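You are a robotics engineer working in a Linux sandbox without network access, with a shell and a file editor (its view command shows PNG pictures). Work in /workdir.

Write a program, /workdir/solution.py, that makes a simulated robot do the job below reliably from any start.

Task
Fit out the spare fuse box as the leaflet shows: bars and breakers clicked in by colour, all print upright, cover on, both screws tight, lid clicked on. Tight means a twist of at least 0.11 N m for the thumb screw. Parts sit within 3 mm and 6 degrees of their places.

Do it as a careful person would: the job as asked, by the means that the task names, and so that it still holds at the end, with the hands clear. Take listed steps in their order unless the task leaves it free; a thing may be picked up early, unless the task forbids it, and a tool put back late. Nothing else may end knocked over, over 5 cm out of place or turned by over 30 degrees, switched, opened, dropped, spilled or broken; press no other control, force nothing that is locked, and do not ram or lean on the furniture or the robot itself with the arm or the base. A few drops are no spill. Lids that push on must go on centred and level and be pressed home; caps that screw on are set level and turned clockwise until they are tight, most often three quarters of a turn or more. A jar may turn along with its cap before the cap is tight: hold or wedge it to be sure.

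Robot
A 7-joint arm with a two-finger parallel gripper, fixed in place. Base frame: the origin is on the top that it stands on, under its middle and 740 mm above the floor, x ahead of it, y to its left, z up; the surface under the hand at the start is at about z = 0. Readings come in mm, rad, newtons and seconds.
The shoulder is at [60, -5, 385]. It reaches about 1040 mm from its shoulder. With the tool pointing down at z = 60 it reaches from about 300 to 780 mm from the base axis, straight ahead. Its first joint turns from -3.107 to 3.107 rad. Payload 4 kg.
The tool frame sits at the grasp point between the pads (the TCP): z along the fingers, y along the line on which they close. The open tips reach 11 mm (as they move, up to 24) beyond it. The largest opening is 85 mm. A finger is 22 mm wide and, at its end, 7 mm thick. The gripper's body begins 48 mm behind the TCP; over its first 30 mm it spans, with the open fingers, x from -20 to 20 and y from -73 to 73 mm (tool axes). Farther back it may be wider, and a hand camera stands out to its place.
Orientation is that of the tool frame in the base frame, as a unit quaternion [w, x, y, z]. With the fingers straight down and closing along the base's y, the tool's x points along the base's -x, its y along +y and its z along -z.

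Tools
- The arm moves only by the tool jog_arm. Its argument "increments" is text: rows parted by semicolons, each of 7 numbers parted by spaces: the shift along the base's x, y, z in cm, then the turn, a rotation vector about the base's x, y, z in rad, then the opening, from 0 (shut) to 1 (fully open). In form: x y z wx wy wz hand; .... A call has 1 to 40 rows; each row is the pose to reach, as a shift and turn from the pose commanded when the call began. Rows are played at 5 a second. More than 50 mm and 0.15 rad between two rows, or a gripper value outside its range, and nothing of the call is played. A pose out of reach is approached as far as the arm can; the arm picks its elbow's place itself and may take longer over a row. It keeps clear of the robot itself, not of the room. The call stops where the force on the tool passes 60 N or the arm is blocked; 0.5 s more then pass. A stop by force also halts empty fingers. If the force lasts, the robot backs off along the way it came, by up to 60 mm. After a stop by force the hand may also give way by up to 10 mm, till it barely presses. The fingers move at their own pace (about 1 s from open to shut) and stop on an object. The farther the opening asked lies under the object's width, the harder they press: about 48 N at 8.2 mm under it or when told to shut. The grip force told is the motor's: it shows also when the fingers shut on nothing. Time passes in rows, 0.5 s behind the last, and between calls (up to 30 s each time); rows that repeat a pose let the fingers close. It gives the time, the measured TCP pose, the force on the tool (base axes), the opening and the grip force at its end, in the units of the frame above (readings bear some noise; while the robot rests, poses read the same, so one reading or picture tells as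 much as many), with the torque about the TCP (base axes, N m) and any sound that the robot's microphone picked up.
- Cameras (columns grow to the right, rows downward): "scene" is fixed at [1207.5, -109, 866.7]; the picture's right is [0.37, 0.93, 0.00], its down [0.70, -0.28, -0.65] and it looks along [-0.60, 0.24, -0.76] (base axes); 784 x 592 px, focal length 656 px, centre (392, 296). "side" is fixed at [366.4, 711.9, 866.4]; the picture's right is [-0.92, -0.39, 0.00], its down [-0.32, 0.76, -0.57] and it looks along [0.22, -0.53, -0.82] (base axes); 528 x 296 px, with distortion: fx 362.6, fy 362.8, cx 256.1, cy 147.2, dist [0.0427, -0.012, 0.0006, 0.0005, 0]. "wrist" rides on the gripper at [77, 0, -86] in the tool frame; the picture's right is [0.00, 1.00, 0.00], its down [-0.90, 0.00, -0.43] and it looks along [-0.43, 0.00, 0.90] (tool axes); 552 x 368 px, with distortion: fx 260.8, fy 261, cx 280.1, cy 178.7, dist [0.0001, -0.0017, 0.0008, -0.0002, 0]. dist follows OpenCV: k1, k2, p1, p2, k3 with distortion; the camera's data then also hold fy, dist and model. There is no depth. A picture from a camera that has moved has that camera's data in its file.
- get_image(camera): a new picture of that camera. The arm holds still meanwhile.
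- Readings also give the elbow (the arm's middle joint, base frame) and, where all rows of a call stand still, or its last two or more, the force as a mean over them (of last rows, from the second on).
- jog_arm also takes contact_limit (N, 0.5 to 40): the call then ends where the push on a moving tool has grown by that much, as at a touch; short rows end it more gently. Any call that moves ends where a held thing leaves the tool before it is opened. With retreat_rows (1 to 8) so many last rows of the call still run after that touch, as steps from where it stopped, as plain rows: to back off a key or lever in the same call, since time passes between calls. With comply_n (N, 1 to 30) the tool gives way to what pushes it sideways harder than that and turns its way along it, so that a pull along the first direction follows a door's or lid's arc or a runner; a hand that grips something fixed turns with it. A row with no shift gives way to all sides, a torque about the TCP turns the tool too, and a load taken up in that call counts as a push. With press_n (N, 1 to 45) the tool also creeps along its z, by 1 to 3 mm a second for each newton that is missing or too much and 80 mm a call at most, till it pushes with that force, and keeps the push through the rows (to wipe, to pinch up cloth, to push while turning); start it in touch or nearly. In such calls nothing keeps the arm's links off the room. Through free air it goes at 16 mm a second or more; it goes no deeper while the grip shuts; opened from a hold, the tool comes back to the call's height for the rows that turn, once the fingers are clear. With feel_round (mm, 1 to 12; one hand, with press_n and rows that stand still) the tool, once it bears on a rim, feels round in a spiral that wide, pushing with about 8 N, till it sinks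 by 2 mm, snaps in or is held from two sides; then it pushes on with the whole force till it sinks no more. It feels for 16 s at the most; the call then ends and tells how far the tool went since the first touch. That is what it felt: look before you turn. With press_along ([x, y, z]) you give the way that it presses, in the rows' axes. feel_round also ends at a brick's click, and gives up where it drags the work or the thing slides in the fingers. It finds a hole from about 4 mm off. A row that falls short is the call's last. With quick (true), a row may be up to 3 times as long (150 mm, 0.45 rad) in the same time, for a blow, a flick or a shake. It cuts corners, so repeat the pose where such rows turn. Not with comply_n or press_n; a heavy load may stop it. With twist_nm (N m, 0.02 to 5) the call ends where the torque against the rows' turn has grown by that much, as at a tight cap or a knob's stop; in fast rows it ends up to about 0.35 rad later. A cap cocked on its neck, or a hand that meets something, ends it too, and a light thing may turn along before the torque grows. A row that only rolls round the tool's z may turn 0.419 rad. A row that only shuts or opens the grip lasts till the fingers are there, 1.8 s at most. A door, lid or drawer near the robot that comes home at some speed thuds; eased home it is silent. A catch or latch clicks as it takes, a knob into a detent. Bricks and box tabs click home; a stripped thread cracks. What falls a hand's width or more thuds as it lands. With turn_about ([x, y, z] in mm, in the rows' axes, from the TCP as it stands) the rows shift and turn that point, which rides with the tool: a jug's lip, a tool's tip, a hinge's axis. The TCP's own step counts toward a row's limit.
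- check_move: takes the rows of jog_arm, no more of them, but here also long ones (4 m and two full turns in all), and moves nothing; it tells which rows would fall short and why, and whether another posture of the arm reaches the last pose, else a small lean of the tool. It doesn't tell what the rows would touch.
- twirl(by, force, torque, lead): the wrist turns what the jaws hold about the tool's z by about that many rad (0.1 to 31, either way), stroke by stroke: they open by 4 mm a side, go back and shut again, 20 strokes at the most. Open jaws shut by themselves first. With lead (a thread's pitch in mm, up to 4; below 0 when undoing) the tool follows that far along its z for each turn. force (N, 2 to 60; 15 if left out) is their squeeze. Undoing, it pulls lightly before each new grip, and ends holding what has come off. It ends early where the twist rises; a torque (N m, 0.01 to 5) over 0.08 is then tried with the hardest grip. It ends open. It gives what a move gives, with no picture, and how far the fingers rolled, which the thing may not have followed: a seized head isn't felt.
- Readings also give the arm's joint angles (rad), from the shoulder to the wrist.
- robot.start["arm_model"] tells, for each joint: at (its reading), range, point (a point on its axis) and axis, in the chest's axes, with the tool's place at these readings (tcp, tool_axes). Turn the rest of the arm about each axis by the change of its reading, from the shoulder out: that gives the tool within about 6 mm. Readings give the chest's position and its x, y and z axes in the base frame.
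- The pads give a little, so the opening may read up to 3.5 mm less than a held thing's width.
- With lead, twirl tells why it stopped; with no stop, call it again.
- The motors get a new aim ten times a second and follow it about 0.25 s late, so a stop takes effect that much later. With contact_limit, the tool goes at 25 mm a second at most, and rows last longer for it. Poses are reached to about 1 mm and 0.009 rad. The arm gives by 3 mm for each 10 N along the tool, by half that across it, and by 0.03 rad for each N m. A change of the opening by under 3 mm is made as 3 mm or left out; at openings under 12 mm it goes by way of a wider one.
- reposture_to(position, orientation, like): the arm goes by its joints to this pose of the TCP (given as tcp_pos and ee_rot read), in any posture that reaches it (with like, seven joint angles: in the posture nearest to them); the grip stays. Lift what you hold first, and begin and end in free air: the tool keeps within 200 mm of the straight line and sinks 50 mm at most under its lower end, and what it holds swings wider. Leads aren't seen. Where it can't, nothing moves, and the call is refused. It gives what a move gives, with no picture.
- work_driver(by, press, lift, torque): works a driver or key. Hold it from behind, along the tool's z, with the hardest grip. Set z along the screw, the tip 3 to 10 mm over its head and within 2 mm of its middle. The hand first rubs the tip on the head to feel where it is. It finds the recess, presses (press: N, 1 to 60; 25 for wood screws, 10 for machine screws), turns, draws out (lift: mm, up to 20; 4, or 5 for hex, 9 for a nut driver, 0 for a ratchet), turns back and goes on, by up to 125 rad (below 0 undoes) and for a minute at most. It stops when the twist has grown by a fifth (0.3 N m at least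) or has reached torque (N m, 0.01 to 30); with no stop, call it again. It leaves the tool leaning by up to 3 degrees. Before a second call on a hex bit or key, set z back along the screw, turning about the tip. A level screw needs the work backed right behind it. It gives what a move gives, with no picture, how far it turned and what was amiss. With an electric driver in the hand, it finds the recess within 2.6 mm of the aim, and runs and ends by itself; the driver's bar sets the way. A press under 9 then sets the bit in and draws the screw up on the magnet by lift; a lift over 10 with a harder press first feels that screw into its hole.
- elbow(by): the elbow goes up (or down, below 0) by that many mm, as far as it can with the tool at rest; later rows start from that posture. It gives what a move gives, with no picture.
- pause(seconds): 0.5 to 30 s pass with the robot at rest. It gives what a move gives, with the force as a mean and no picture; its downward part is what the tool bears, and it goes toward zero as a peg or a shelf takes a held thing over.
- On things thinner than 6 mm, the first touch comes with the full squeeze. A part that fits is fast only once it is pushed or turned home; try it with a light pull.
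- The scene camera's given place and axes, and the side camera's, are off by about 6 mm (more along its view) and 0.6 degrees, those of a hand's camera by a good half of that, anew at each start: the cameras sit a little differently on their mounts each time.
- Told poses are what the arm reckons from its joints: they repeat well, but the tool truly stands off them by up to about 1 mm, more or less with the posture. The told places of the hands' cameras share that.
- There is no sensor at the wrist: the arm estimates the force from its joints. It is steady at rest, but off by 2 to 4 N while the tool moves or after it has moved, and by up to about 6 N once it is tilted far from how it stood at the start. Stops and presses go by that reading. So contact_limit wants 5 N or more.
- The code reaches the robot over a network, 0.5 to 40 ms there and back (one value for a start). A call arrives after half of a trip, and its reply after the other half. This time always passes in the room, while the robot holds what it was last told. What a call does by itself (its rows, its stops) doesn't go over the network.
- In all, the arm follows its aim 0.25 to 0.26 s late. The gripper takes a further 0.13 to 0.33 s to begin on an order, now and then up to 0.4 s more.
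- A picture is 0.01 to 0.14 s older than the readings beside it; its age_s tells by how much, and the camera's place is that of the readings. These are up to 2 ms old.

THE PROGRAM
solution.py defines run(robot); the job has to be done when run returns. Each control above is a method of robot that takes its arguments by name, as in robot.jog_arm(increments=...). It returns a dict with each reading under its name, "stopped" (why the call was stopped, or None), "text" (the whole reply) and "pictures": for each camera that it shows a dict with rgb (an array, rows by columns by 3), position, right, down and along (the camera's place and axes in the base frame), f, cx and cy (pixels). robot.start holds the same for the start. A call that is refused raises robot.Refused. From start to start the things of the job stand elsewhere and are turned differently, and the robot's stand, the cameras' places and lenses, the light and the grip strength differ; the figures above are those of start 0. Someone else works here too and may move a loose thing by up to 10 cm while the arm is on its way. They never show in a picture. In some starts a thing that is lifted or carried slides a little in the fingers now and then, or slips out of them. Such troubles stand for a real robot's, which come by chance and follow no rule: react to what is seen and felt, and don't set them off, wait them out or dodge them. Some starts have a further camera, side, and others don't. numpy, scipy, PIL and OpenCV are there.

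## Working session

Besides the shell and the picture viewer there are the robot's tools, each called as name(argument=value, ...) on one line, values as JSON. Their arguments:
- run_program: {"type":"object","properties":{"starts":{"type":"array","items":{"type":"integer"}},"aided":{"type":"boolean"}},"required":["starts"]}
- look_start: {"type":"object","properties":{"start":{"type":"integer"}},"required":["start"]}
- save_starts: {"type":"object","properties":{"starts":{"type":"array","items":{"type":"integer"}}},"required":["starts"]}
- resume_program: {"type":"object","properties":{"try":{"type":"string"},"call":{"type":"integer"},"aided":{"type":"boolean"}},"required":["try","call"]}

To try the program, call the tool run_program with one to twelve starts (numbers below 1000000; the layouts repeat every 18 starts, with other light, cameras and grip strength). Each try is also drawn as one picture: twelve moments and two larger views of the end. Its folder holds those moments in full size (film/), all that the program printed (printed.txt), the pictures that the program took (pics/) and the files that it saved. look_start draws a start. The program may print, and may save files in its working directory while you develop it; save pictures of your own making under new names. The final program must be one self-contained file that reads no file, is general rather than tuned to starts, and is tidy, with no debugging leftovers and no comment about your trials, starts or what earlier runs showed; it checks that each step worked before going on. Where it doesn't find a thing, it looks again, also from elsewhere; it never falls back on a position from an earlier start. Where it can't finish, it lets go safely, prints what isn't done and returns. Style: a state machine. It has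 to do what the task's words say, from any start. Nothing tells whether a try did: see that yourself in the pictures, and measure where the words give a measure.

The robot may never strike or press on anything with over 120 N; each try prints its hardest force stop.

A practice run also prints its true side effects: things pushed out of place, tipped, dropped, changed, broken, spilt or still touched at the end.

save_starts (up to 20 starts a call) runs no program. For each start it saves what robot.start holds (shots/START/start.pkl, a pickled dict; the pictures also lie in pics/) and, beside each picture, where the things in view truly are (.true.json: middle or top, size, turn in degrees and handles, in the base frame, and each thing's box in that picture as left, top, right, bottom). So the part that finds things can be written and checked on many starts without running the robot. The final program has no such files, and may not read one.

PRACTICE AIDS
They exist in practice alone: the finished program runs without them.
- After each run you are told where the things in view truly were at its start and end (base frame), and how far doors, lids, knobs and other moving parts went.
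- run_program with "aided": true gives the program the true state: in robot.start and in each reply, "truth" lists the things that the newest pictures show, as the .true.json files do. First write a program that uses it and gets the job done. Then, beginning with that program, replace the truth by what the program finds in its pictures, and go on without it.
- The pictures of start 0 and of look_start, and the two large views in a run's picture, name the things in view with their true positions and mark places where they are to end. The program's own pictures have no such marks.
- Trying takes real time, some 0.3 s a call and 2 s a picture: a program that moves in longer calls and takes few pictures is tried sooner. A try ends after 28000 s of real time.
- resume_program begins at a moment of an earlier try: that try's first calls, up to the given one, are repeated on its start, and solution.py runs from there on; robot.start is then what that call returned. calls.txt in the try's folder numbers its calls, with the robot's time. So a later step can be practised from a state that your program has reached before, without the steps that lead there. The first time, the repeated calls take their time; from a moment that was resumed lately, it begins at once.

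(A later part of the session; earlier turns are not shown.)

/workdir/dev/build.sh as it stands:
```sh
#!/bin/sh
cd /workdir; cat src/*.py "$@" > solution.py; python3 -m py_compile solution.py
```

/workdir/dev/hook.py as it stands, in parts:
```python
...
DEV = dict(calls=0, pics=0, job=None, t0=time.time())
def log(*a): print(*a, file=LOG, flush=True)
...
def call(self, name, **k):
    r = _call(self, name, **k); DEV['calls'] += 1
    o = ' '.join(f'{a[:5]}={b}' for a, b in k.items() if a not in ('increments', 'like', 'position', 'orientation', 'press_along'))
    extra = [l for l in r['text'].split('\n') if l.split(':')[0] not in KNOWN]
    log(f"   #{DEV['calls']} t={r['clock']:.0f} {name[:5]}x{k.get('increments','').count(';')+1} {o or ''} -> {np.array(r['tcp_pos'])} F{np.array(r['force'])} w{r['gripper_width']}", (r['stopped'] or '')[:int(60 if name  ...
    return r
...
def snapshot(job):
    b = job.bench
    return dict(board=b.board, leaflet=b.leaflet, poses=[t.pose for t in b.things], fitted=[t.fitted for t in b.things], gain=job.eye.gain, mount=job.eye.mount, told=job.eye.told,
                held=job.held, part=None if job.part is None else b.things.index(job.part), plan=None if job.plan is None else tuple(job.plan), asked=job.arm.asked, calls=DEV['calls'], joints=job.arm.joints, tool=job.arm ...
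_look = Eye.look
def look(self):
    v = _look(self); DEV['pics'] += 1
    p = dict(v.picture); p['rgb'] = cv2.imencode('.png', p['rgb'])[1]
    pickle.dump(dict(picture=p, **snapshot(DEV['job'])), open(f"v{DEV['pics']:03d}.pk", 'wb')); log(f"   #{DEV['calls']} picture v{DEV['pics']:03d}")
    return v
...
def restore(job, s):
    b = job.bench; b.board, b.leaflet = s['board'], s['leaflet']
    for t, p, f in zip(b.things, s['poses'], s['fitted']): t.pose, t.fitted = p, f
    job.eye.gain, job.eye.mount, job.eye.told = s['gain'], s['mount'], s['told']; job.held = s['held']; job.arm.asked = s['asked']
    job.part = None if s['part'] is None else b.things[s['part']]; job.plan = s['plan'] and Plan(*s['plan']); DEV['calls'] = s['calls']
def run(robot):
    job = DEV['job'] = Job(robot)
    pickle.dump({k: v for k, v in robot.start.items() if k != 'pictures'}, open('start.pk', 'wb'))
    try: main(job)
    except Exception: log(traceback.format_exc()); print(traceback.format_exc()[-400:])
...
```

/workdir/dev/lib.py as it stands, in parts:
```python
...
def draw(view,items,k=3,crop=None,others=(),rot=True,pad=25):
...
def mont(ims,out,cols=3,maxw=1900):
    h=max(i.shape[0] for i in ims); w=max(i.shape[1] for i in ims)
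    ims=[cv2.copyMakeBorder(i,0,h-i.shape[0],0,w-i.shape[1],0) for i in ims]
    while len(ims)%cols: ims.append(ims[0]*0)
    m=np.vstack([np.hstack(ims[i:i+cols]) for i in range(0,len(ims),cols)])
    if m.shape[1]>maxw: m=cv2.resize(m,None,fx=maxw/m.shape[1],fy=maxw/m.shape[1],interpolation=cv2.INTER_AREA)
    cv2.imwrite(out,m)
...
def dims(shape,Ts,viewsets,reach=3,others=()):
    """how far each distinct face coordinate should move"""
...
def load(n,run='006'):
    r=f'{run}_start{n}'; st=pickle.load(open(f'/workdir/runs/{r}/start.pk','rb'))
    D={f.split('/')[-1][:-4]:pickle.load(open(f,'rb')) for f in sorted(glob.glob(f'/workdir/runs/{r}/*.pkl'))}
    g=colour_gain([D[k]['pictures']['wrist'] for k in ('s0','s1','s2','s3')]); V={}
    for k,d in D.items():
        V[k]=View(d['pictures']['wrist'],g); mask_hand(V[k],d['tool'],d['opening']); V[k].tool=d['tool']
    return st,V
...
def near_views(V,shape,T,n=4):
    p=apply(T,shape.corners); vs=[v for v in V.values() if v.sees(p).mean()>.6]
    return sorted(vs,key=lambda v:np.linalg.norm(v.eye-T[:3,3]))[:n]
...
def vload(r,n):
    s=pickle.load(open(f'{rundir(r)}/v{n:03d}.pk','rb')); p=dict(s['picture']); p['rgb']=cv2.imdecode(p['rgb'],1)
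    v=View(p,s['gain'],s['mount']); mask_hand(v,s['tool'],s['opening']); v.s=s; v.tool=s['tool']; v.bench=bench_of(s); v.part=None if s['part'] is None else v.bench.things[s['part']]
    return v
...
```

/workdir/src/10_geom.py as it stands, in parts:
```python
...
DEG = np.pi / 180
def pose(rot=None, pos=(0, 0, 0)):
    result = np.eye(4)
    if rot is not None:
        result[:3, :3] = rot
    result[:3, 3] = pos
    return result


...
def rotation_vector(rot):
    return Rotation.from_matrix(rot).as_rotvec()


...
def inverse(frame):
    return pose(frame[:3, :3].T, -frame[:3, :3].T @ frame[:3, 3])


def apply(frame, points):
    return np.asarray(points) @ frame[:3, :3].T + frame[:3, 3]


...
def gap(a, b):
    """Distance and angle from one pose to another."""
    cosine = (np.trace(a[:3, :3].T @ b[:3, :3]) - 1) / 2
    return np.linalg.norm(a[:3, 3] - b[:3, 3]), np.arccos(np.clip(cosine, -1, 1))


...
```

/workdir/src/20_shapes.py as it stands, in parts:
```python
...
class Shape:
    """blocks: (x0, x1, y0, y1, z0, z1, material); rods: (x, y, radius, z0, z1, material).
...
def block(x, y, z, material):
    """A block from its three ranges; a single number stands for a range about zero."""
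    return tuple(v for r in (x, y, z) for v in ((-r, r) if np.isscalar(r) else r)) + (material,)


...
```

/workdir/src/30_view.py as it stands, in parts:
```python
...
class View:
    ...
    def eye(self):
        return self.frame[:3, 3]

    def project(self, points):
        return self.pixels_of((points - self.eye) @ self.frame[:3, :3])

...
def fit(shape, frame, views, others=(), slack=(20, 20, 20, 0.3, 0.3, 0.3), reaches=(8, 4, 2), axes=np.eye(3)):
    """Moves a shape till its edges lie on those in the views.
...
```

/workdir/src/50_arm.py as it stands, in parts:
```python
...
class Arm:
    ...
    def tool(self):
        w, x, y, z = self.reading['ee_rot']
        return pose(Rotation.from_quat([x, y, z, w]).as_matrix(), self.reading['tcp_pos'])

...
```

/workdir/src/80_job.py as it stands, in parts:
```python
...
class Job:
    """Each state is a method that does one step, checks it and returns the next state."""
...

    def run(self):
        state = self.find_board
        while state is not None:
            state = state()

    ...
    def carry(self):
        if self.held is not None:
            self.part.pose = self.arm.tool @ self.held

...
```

View /workdir/v/o.png

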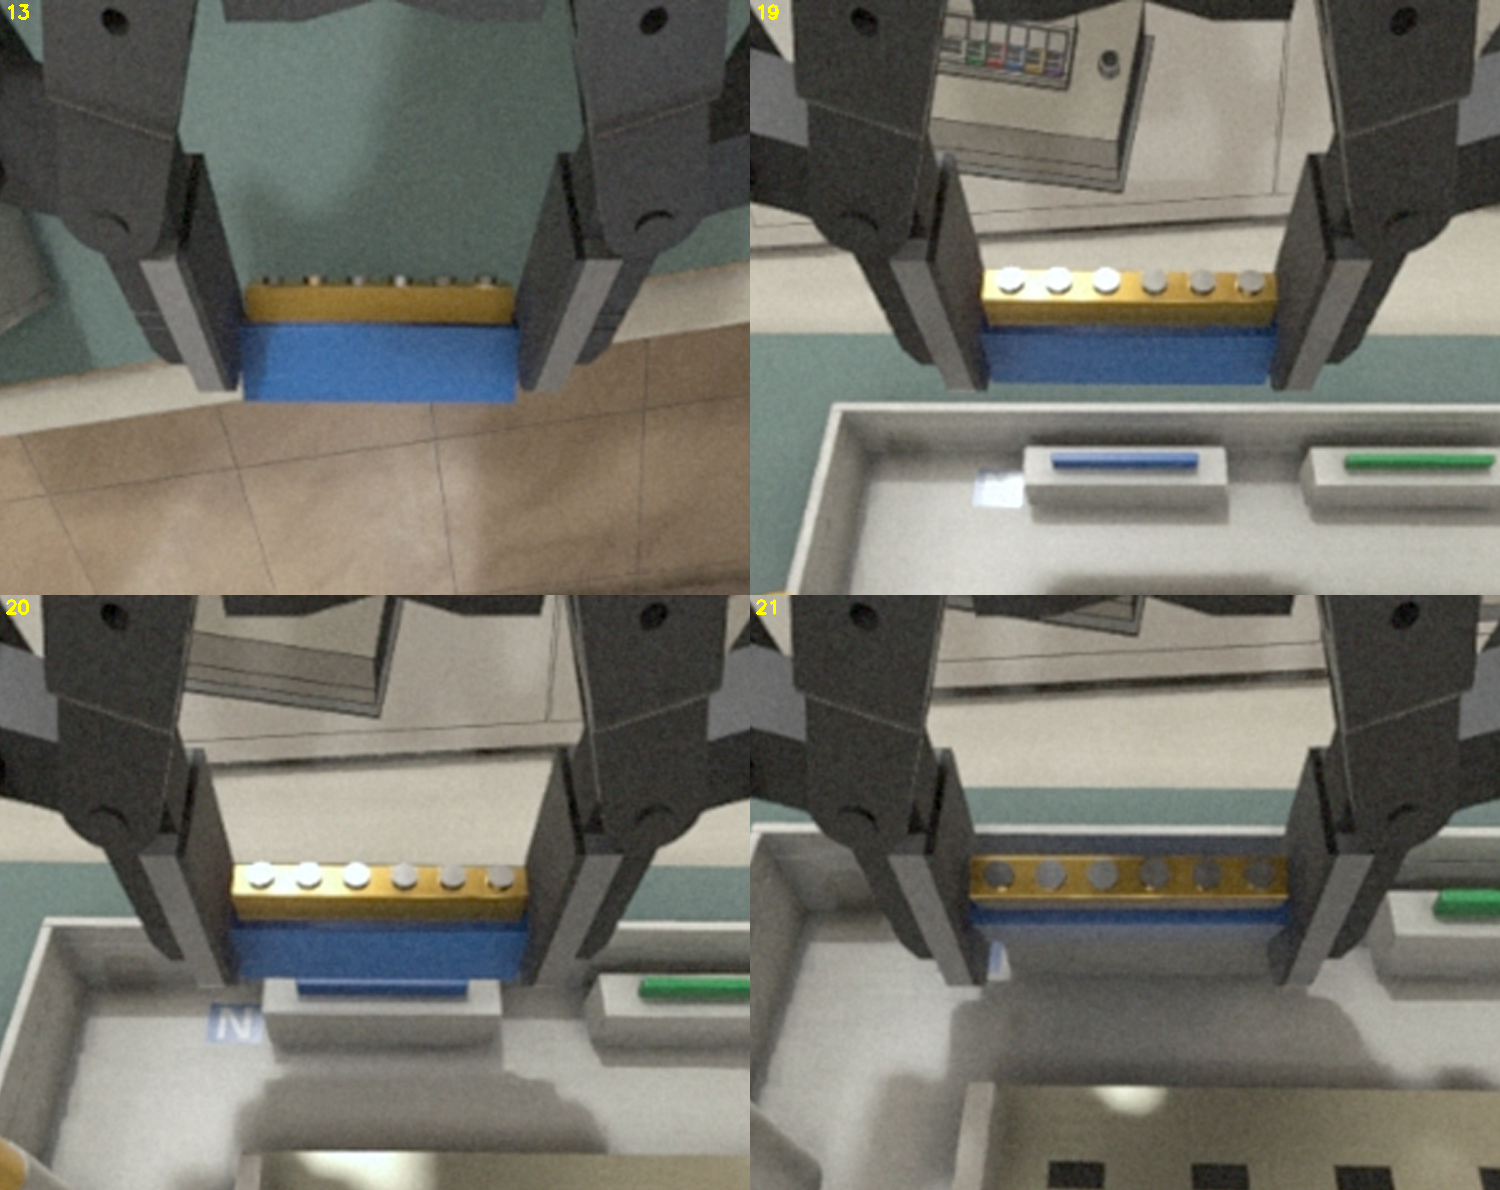

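```bash
cd /workdir; grep -n -i "sound\|click\|heard" runs/007_start1/log.txt | sed "s/\"joints allow[^]]*]//g; s/'mean force[^]]*]//g" | cut -c1-400; grep "#35 " runs/007_start1/log.txt | cut -c1-500; cat runs/007_start1/printed.txt | tail -3; python3 - <<'E'
import pickle
st=pickle.load(open('/workdir/runs/006_start1/start.pk','rb'))
for t in st['truth']: print(t)
E
```

```text
   #35 t=78 jog_ax8 {'contact_limit': 5} -> [691.3 115.5  34. ] F[-3.6 -0.9  0.5] w56.0 stopped in row 8: the force on the tool changed by as much as was asked; the commanded pose now lies on the row's line, as far along as the tool got {"joints allow a turn about the tool's z of": [3.142, -6.283], 'stopped in row 8': "the force on the tool changed by as much as was asked; the commanded pose now lies on the row's line, as far along as the tool got"} ["joints allow a turn about the tool's z of: [
    raise Trouble('it does not show in the hand')
<run_path>.Trouble: it does not show in the hand

{'name': 'spare fuse box', 'centre': [593.0, 56.0, 39.0], 'size': [260.0, 170.0, 59.0], 'yaw': 135.0, 'tilt': 0, 'foot_top_z': [10.0, 69.0]}
{'name': 'fuse box cover', 'centre': [862.0, -83.0, 36.0], 'size': [248.0, 148.0, 52.0], 'yaw': 135.0, 'tilt': 0, 'foot_top_z': [10.0, 62.0]}
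{'name': 'blue neutral bar', 'centre': [761.0, 130.0, 16.0], 'size': [56.0, 12.0, 23.0], 'yaw': -54.0, 'tilt': 90, 'foot_top_z': [10.0, 22.0]}
{'name': 'green earth bar', 'centre': [647.0, 217.0, 16.0], 'size': [56.0, 12.0, 23.0], 'yaw': 94.0, 'tilt': 90, 'foot_top_z': [10.0, 22.0]}
{'name': 'wide main switch module', 'centre': [378.0, 450.0, 26.0], 'size': [36.0, 80.0, 75.0], 'yaw': 135.0, 'tilt': 81, 'foot_top_z': [0.0, 52.0]}
{'name': 'six amp breaker', 'centre': [367.0, 304.0, 48.0], 'size': [18.0, 80.0, 75.0], 'yaw': 135.0, 'tilt': 0, 'foot_top_z': [10.0, 85.0]}
{'name': 'ten amp breaker', 'centre': [463.0, 209.0, 48.0], 'size': [18.0, 80.0, 75.0], 'yaw': 135.0, 'tilt': 0, 'foot_top_z': [10.0, 85.0]}
{'name': 'twenty amp breaker', 'centre': [481.0, 349.0, 48.0], 'size': [18.0, 80.0, 75.0], 'yaw': 135.0, 'tilt': 0, 'foot_top_z': [10.0, 85.0]}
{'name': 'twenty-five amp breaker', 'centre': [415.0, 257.0, 48.0], 'size': [18.0, 80.0, 75.0], 'yaw': 135.0, 'tilt': 0, 'foot_top_z': [10.0, 85.0]}
{'name': 'thirty-two amp breaker', 'centre': [434.0, 396.0, 48.0], 'size': [18.0, 80.0, 75.0], 'yaw': 135.0, 'tilt': 0, 'foot_top_z': [10.0, 85.0]}
{'name': 'thumb screw', 'centre': [404.0, 96.0, 20.0], 'size': [20.0, 20.0, 29.0], 'yaw': 146.0, 'tilt': 90, 'foot_top_z': [10.0, 30.0]}
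{'name': 'thumb screw', 'centre': [276.0, 114.0, 10.0], 'size': [20.0, 20.0, 29.0], 'yaw': 163.0, 'tilt': 90, 'foot_top_z': [0.0, 20.0]}
{'name': 'smoked lid', 'centre': [754.0, -217.0, 20.0], 'size': [141.0, 60.0, 20.0], 'yaw': -22.0, 'tilt': 0, 'foot_top_z': [10.0, 30.0]}
{'name': 'fuse box leaflet', 'centre': [390.0, -135.0, 133.0], 'size': [420.0, 193.0, 265.0], 'yaw': 141.0, 'tilt': 0, 'foot_top_z': [0.0, 265.0]}
```

```bash
cd /workdir; python3 - <<'E'
p='dev/hook.py'; s=open(p).read()
s=s.replace("opening=job.arm.opening)","opening=job.arm.opening, reading={k: v for k, v in job.arm.reading.items() if k not in ('pictures', 'text')}, extra={k: v for k, v in vars(job).items() if k in ('tries', 'moves')})")
s=s.replace('''def run(robot):
    job = DEV['job'] = Job(robot)
    pickle.dump({k: v for k, v in robot.start.items() if k != 'pictures'}, open('start.pk', 'wb'))
''','''RESUME = None
class Proxy:
    def __init__(self, robot, start): self._r, self.start = robot, start
    def __getattr__(self, n): return getattr(self._r, n)
def run(robot):
    if RESUME:
        start, snap, pic, calls = pickle.loads(RESUME)
        now = robot.start
        robot = Proxy(robot, dict(start, pictures={'wrist': dict(pic, rgb=np.zeros((20, 20, 3), np.uint8))}))
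    job = DEV['job'] = Job(robot)
    if RESUME:
        restore(job, snap); job.arm.reading = now if 'tcp_pos' in now else snap['reading']; DEV['calls'] = calls; job.carry()
    pickle.dump({k: v for k, v in robot.start.items() if k != 'pictures'}, open('start.pk', 'wb'))
''')
open(p,'w').write(s)
E
cat > dev/res.py <<'E'
# res.py run snapshot_call resume_call [exp.py | state]
import sys,glob,pickle,subprocess,os
d=sorted(glob.glob(f'/workdir/runs/{sys.argv[1]}*'))[0]; c=int(sys.argv[2])
f=sorted(glob.glob(f'{d}/s{c:04d}_*.pk'),key=os.path.getmtime)[-1]; state=f.split('/')[-1][6:-3]
pic=dict(pickle.load(open(sorted(glob.glob(f'{d}/v*.pk'))[0],'rb'))['picture'],rgb=None)
blob=pickle.dumps((pickle.load(open(f'{d}/start.pk','rb')),pickle.load(open(f,'rb')),pic,int(sys.argv[3])))
a=sys.argv[4] if len(sys.argv)>4 else state
code=open(a).read() if a.endswith('.py') else f'def main(job): job.run(job.{a})\n'
open('/workdir/dev/_r.py','w').write(f'RESUME = {blob!r}\n'+code)
subprocess.run(['/workdir/dev/build.sh','dev/hook.py','dev/_r.py']); print(d.split('/')[-1],state)
E
sed -i 's/    def run(self):$/    def run(self, state=None):/; s/        state = self.find_board$/        state = state or self.find_board/' src/80_job.py
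cat > dev/x1.py <<'E'
def rows(job, pts, **k):
    a = job.arm
    r = a.call('jog_arm', increments='; '.join(' '.join(f'{v:.4f}' for v in [*(np.array(p) / 10), 0, 0, 0, a.asked / 85]) for p in pts), **k)
    job.carry(); log('      rot', rotation_vector(a.tool[:3, :3] @ R0.T) * 1000, 'T', r['torque']); return r
def main(job):
    global R0
    a = job.arm; R0 = a.tool[:3, :3]
    rows(job, [(0, 0, -4), (0, 0, -8), (0, 0, -8), (0, 0, -8)])
    for i in range(10): rows(job, [(0, 0, -1.5)] * 3)
    job.eye.look()
    for i in range(9): rows(job, [(0, 0, 2)] * 3)
    job.eye.look()
E
python3 dev/res.py 007 52 53 dev/x1.py
```

```text
007_start1 press
```

resume_program(try="007_start1", call=53)

```text
start 1: the program ran to its end; ended at 126 s after 22 calls; force stops 0; side effects: fb neutral is still touched; picture: runs/008_start1/film.png
truly, at the start (base frame, mm): spare fuse box middle [593.0, 56.0, 39.0], turned 135.0 degrees; fuse box cover middle [862.0, -83.0, 36.0], turned 135.0 degrees; blue neutral bar middle [761.0, 130.0, 16.0], turned -54.0 degrees; green earth bar middle [647.0, 217.0, 16.0], turned 94.0 degrees; wide main switch module middle [378.0, 450.0, 26.0], turned 135.0 degrees; six amp breaker middle [367.0, 304.0, 48.0], turned 135.0 degrees; ten amp breaker middle [463.0, 209.0, 48.0], turned 135.0 degrees; twenty amp breaker middle [481.0, 349.0, 48.0], turned 135.0 degrees; twenty-five amp breaker middle [415.0, 257.0, 48.0], turned 135.0 degrees; thirty-two amp breaker middle [434.0, 396.0, 48.0], turned 135.0 degrees; thumb screw middle [404.0, 96.0, 20.0], turned 146.0 degrees; thumb screw middle [276.0, 114.0, 10.0], turned 163.0 degrees; smoked lid middle [754.0, -217.0, 20.0], turned -22.0 degrees; fuse box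 leaflet middle [390.0, -135.0, 133.0], turned 141.0 degrees
truly, at the end (base frame, mm): spare fuse box middle [593.0, 56.0, 39.0], turned 135.0 degrees; fuse box cover middle [862.0, -83.0, 36.0], turned 135.0 degrees; blue neutral bar middle [585.0, -8.0, 53.0], turned 136.0 degrees; green earth bar middle [647.0, 217.0, 16.0], turned 94.0 degrees; wide main switch module middle [378.0, 450.0, 26.0], turned 135.0 degrees; six amp breaker middle [367.0, 304.0, 48.0], turned 135.0 degrees; ten amp breaker middle [463.0, 209.0, 48.0], turned 135.0 degrees; twenty amp breaker middle [481.0, 349.0, 48.0], turned 135.0 degrees; twenty-five amp breaker middle [415.0, 257.0, 48.0], turned 135.0 degrees; thirty-two amp breaker middle [434.0, 396.0, 48.0], turned 135.0 degrees; thumb screw middle [403.0, 98.0, 20.0], turned 112.0 degrees; thumb screw middle [276.0, 114.0, 10.0], turned 163.0 degrees; smoked lid middle [754.0, -217.0, 20.0], turned -22.0 degrees; fuse box board middle [617.0, 81.0, 13.0], turned 135.0 degrees; fuse box leaflet middle [390.0, -135.0, 133.0], turned 141.0 degrees
```

```bash
cd /workdir; cat runs/008*/log.txt | cut -c1-200 | paste - - | sed 's/  */ /g'
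```

```text
 #54 t=105 jog_ax4 -> [586.6 -6. 63.6] F[ 0.6 0.9 -0.2] w56.0 	 rot [0. 0. 0.] T [-0.15, -0.08, 0.05]
 #55 t=106 jog_ax3 -> [586.7 -6.1 62.4] F[ 1.2 -0.1 -0.2] w56.0 	 rot [0. 0. 0.] T [0.05, 0.07, -0.02]
 #56 t=107 jog_ax3 -> [586.9 -6. 60.9] F[ 2.8 0.5 -0.9] w56.0 	 rot [0. 0. 0.] T [-0.11, 0.34, 0.11]
 #57 t=108 jog_ax3 -> [587.2 -5.9 60.4] F[2.5 0.2 1.2] w56.0 	 rot [ 1.05 2.62 -0.09] T [-0.1, 0.43, 0.12]
 #58 t=109 jog_ax3 -> [587.2 -5.9 60.4] F[1.9 0.2 3.1] w56.0 	 rot [ 2.89 3.41 -0.15] T [-0.08, 0.47, 0.13]
 #59 t=110 jog_ax3 -> [587.3 -5.9 60.4] F[0.8 0.2 7. ] w56.0 	 rot [ 3.93 6.03 -0.24] T [-0.07, 0.59, 0.14]
 #60 t=111 jog_ax3 -> [587.4 -5.9 60.3] F[ 0.2 -0.1 8.9] w56.0 	 rot [ 4.98 8.66 -0.33] T [-0.03, 0.63, 0.14]
 #61 t=112 jog_ax3 -> [587.5 -5.9 60.3] F[-0.8 -0.1 12.5] w56.0 	 rot [ 4.17 10.56 0.43] T [-0.01, 0.73, 0.15]
 #62 t=114 jog_ax3 -> [587.4 -6. 60.3] F[-0.3 -0.4 14.3] w56.0 	 rot [6.59 5.08 2.36] T [0.04, 0.76, 0.11]
 #63 t=115 jog_ax3 -> [587.6 -5.9 60. ] F[-1.4 -0.5 17.1] w56.0 	 rot [6.59 5.08 2.36] T [0.07, 0.76, 0.09]
 #64 t=116 jog_ax3 -> [587.7 -5.8 59.9] F[-2.5 -0.3 19.5] w56.0 	 rot [4.75 4.29 2.42] T [-0.01, 0.75, 0.08]
 #65 picture v001	 #66 t=117 jog_ax3 -> [587.9 -5.5 59.8] F[-0.6 -0.7 14.2] w56.0 
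 rot [5.54 2.45 2.45] T [-0.06, 0.76, -0.06]	 #67 t=118 jog_ax3 -> [588.3 -5.4 59.8] F[-0.3 0.9 10.6] w56.0 
 rot [6.33 0.62 2.48] T [-0.14, 0.45, 0.11]	 #68 t=119 jog_ax3 -> [588.2 -5.4 59.8] F[2.6 0.4 6.4] w56.0 
 rot [ 8.92 -0.52 -0.17] T [0.03, 0.51, 0.12]	 #69 t=120 jog_ax3 -> [588.2 -5.4 59.8] F[3.7 0.6 2.5] w56.0 
 rot [ 6.04 -3.93 -0.02] T [-0.01, 0.41, 0.11]	 #70 t=122 jog_ax3 -> [587. -6.2 59.8] F[2.7 0.8 1.2] w56.0 
 rot [ 4.46 -0.26 -0.08] T [-0.24, 0.38, 0.0]	 #71 t=123 jog_ax3 -> [586.7 -6. 60.6] F[ 2.7 -0.2 -1.7] w56.0 
 rot [ 2.62 -1.05 -0.03] T [-0.06, 0.36, -0.03]	 #72 t=124 jog_ax3 -> [587. -6. 62.5] F[ 2.4 -0.4 -1.5] w56.0 
 rot [ 2.62 -1.05 -0.03] T [0.08, 0.32, -0.08]	 #73 t=125 jog_ax3 -> [586.8 -6.1 64.6] F[ 1.6 0.6 -2. ] w56.0 
 rot [ 2.62 -1.05 -0.03] T [-0.11, 0.18, -0.13]	 #74 t=126 jog_ax3 -> [586.6 -6.1 66.6] F[ 1.6 0.6 -1.8] w56.0 
 rot [ 2.62 -1.05 -0.03] T [-0.1, 0.23, -0.12]	 #75 picture v002
```

```bash
cd /workdir; cat > dev/a1.py <<'E'
exec(open('/workdir/dev/lib.py').read())
ims=[]
v18=vload('007',18); H=v18.s['held']
for n in (15,16,17,18,19,20):
    v=vload('007',n); T=vload('007',17).part.pose if n<18 else v.tool@H
    c=v.project(apply(T,v.part.shape.middle)); crop=[int(c[0]-62),int(c[1]-36),int(c[0]+62),int(c[1]+36)]
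    v.clear[:]=1
    ims.append(draw(v,[(v.part.shape,T)],7,crop))
mont(ims,'v/o.png',2)
E
python3 dev/a1.py
```

```text
(no output)
```

View /workdir/v/o.png

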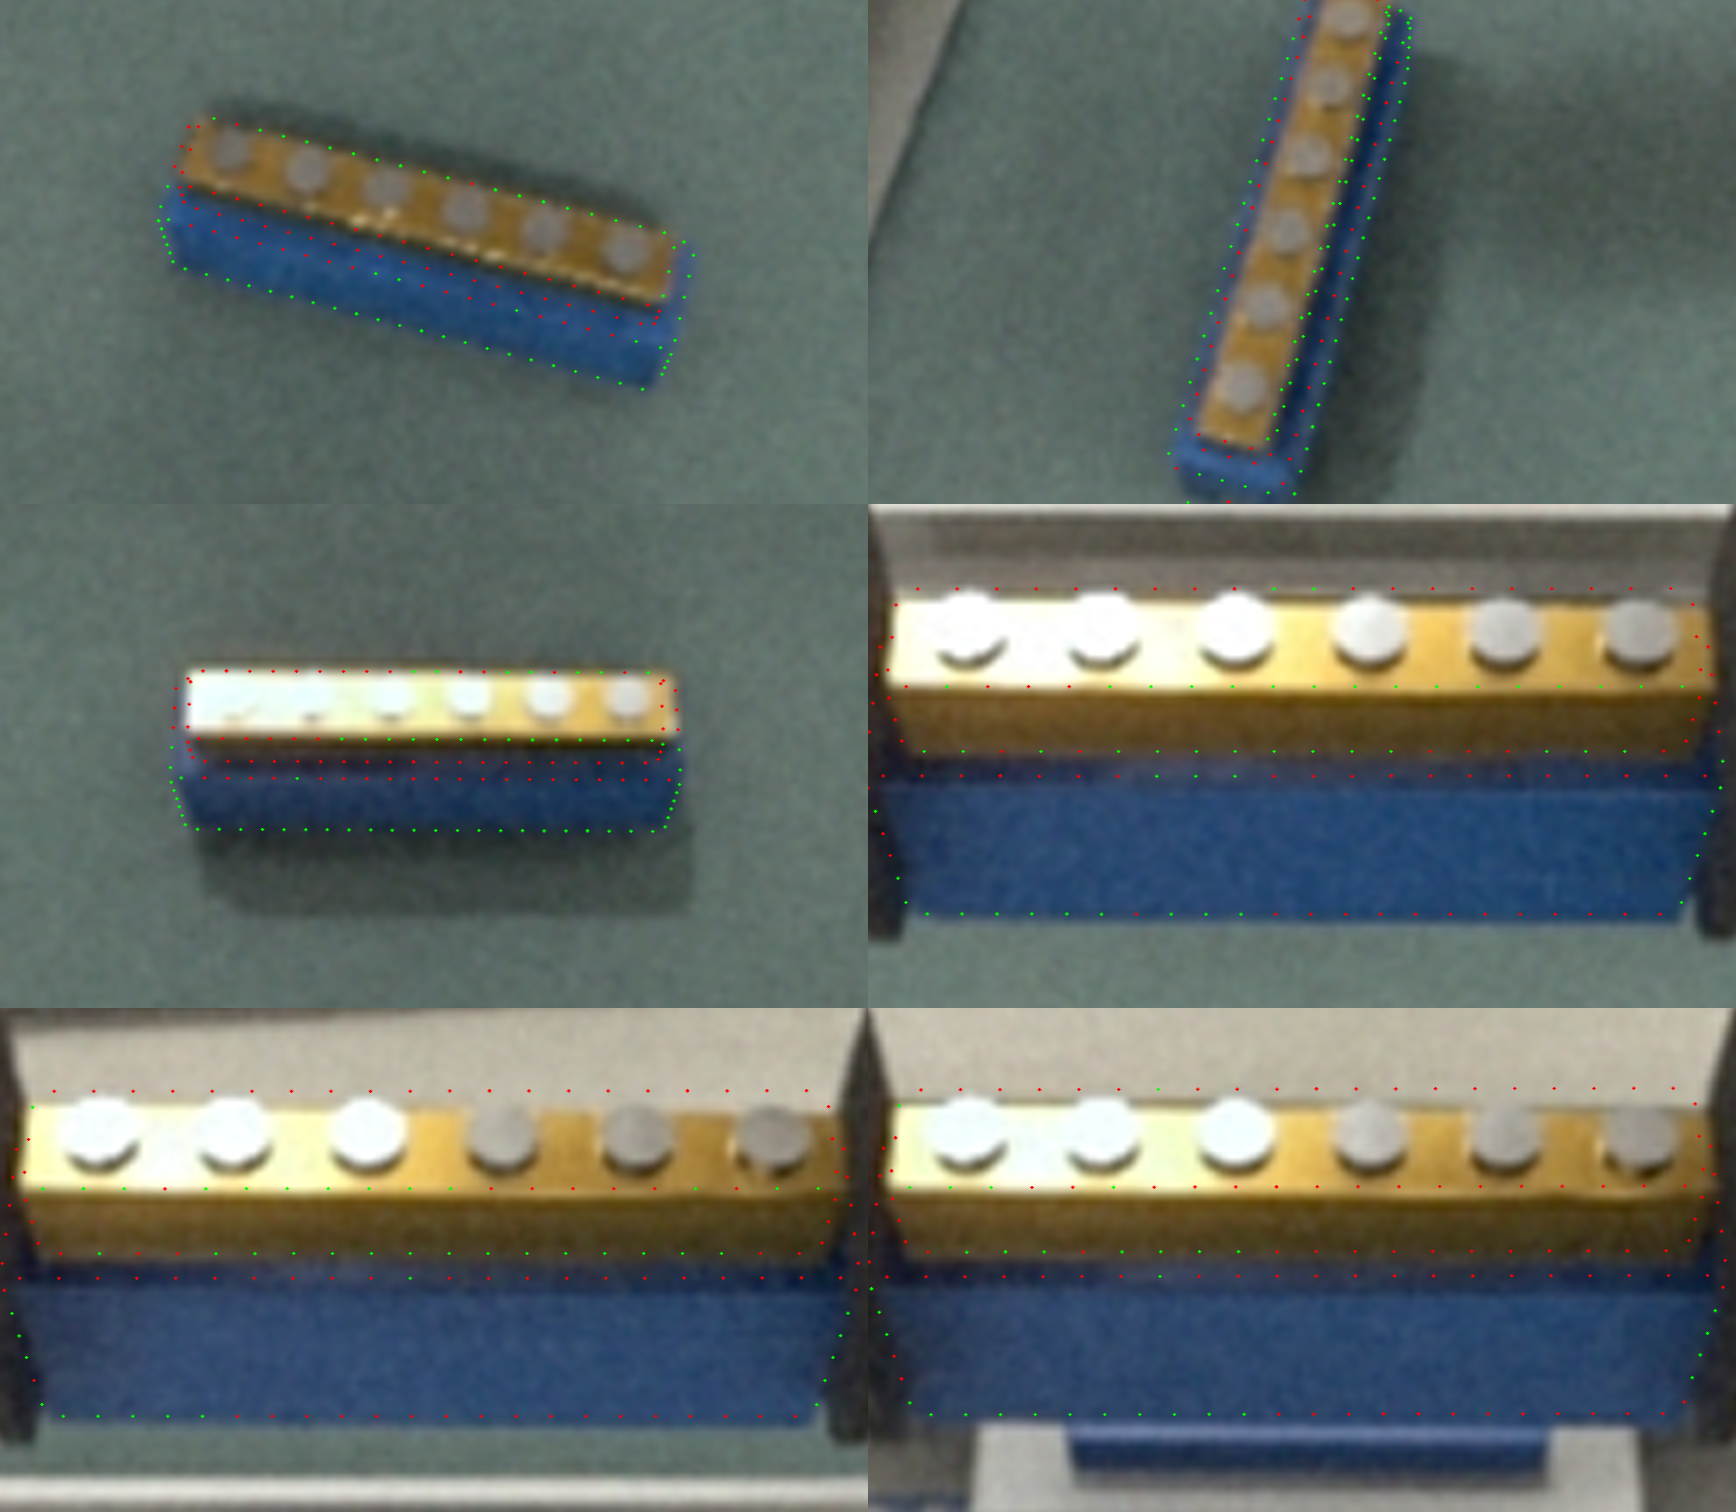

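```bash
cd /workdir; cat > dev/a2.py <<'E'
exec(open('/workdir/dev/lib.py').read())
def bar(colour,zb=16,zt=22,L=26,W=4,r=2.6,p=8.8,zs=23):
    blocks = [block(28, 6, (6, zb), colour), block(L, W, (zb, zt), BRASS)]
    blocks += [block(28, (s * 2, s * 6), (0, 6), colour) for s in (-1, 1)]
    return Shape(blocks, [(p*x,0,r,zt,zs,STEEL) for x in np.arange(-2.5,3)],step=2)
M=pickle.load(open('dev/mounts.pk','rb'))
for col,key in ((BLUE,'bbar'),(GREEN,'gbar')):
  for kw in (dict(),dict(zb=15,zt=21.5,L=26.5)):
    sh=bar(col,**kw); Ts=[];VS=[]
    if col==BLUE:
        for ns in ((10,11,12),(15,16,17),(18,19,20),(13,14)):
            vs=[vload('007',n) for n in ns]
            for v in vs: v.clear[:]=1
            if ns[0] in (18,13):
                H=vs[0].s['held']
                for v in vs: v.frame=vs[0].tool@inverse(v.tool)@v.frame
                T=vs[0].tool@H; sl=(1,1,1,.03,.03,.03)
            else: T=vs[-1].part.pose; sl=(3,3,3,.1,.1,.1)
            r=fit(sh,T,vs,(),sl,(3,2,2)); print(ns,round(r.score,2),r.pose[:3,3]-T[:3,3],round(gap(T,r.pose)[1]/DEG,1),end='; '); Ts.append(r.pose); VS.append(vs)
    for n in (0,1,7,9,14,16,17):
        st,V=load(n); W=pickle.load(open(f'dev/w{n}.pk','rb'))
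        for v in V.values(): v.frame=v.told@M[n]
        vs=near_views(V,sh,W[key],4); r=fit(sh,W[key],vs,(),(3,3,3,.1,.1,.1),(4,2,2)); Ts.append(r.pose); VS.append(vs); print(round(r.score,2),end=' ')
    print(); dims(sh,Ts,VS)
E
python3 dev/a2.py
```

```text
(10, 11, 12) 0.66 [-0.13  0.21 -0.14] 0.8; (15, 16, 17) 0.45 [-0.16 -0.04  0.87] 0.7; (18, 19, 20) 0.62 [ 0.12  0.32 -0.94] 1.9; (13, 14) 0.57 [0.52 0.43 0.81] 0.6; 0.66 0.63 0.64 0.67 0.71 0.45 0.63 
x 4.4>4.3 13.2>12.9 22>21.6 26>25.9 28>27.8
y 2>3.0 4>3.7 6>5.9
z 0>-0.1? 6>5.9? 16>15.8? 22>22.3? 23>23.1?
r 2.6>2.4
(10, 11, 12) 0.6 [-0.42 -0.29  1.59] 6.0; (15, 16, 17) 0.47 [-0.1  -0.1   1.12] 1.0; (18, 19, 20) 0.67 [-0.07  0.21 -1.37] 3.6; (13, 14) 0.57 [-0.1  -0.09  2.07] 3.7; 0.61 0.62 0.6 0.66 0.64 0.47 0.56 
x 4.4>4.3 13.2>12.9 22>21.5 26.5>26.1 28>27.7
y 2>2.0 4>3.7 6>5.9
z 0>-0.4? 6>5.8? 15>15.1? 21.5>21.8? 23>23.2?
r 2.6>2.4
0.72 0.52 0.76 0.69 0.64 0.56 0.73 
x 4.4>4.3 13.2>13.0 22>21.8 26>25.9 28>28.0
y 2>2.3 4>3.0 6>5.3
z 0>-0.2? 6>5.8? 16>15.8? 22>22.6? 23>23.0?
r 2.6>2.6
0.69 0.48 0.72 0.68 0.56 0.48 0.6 
x 4.4>4.3 13.2>12.9 22>21.8 26.5>26.0 28>28.0
y 2>1.8 4>3.2 6>5.1
z 0>-0.5? 6>5.8? 15>15.2? 21.5>22.0? 23>23.1?
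r 2.6>2.2
```

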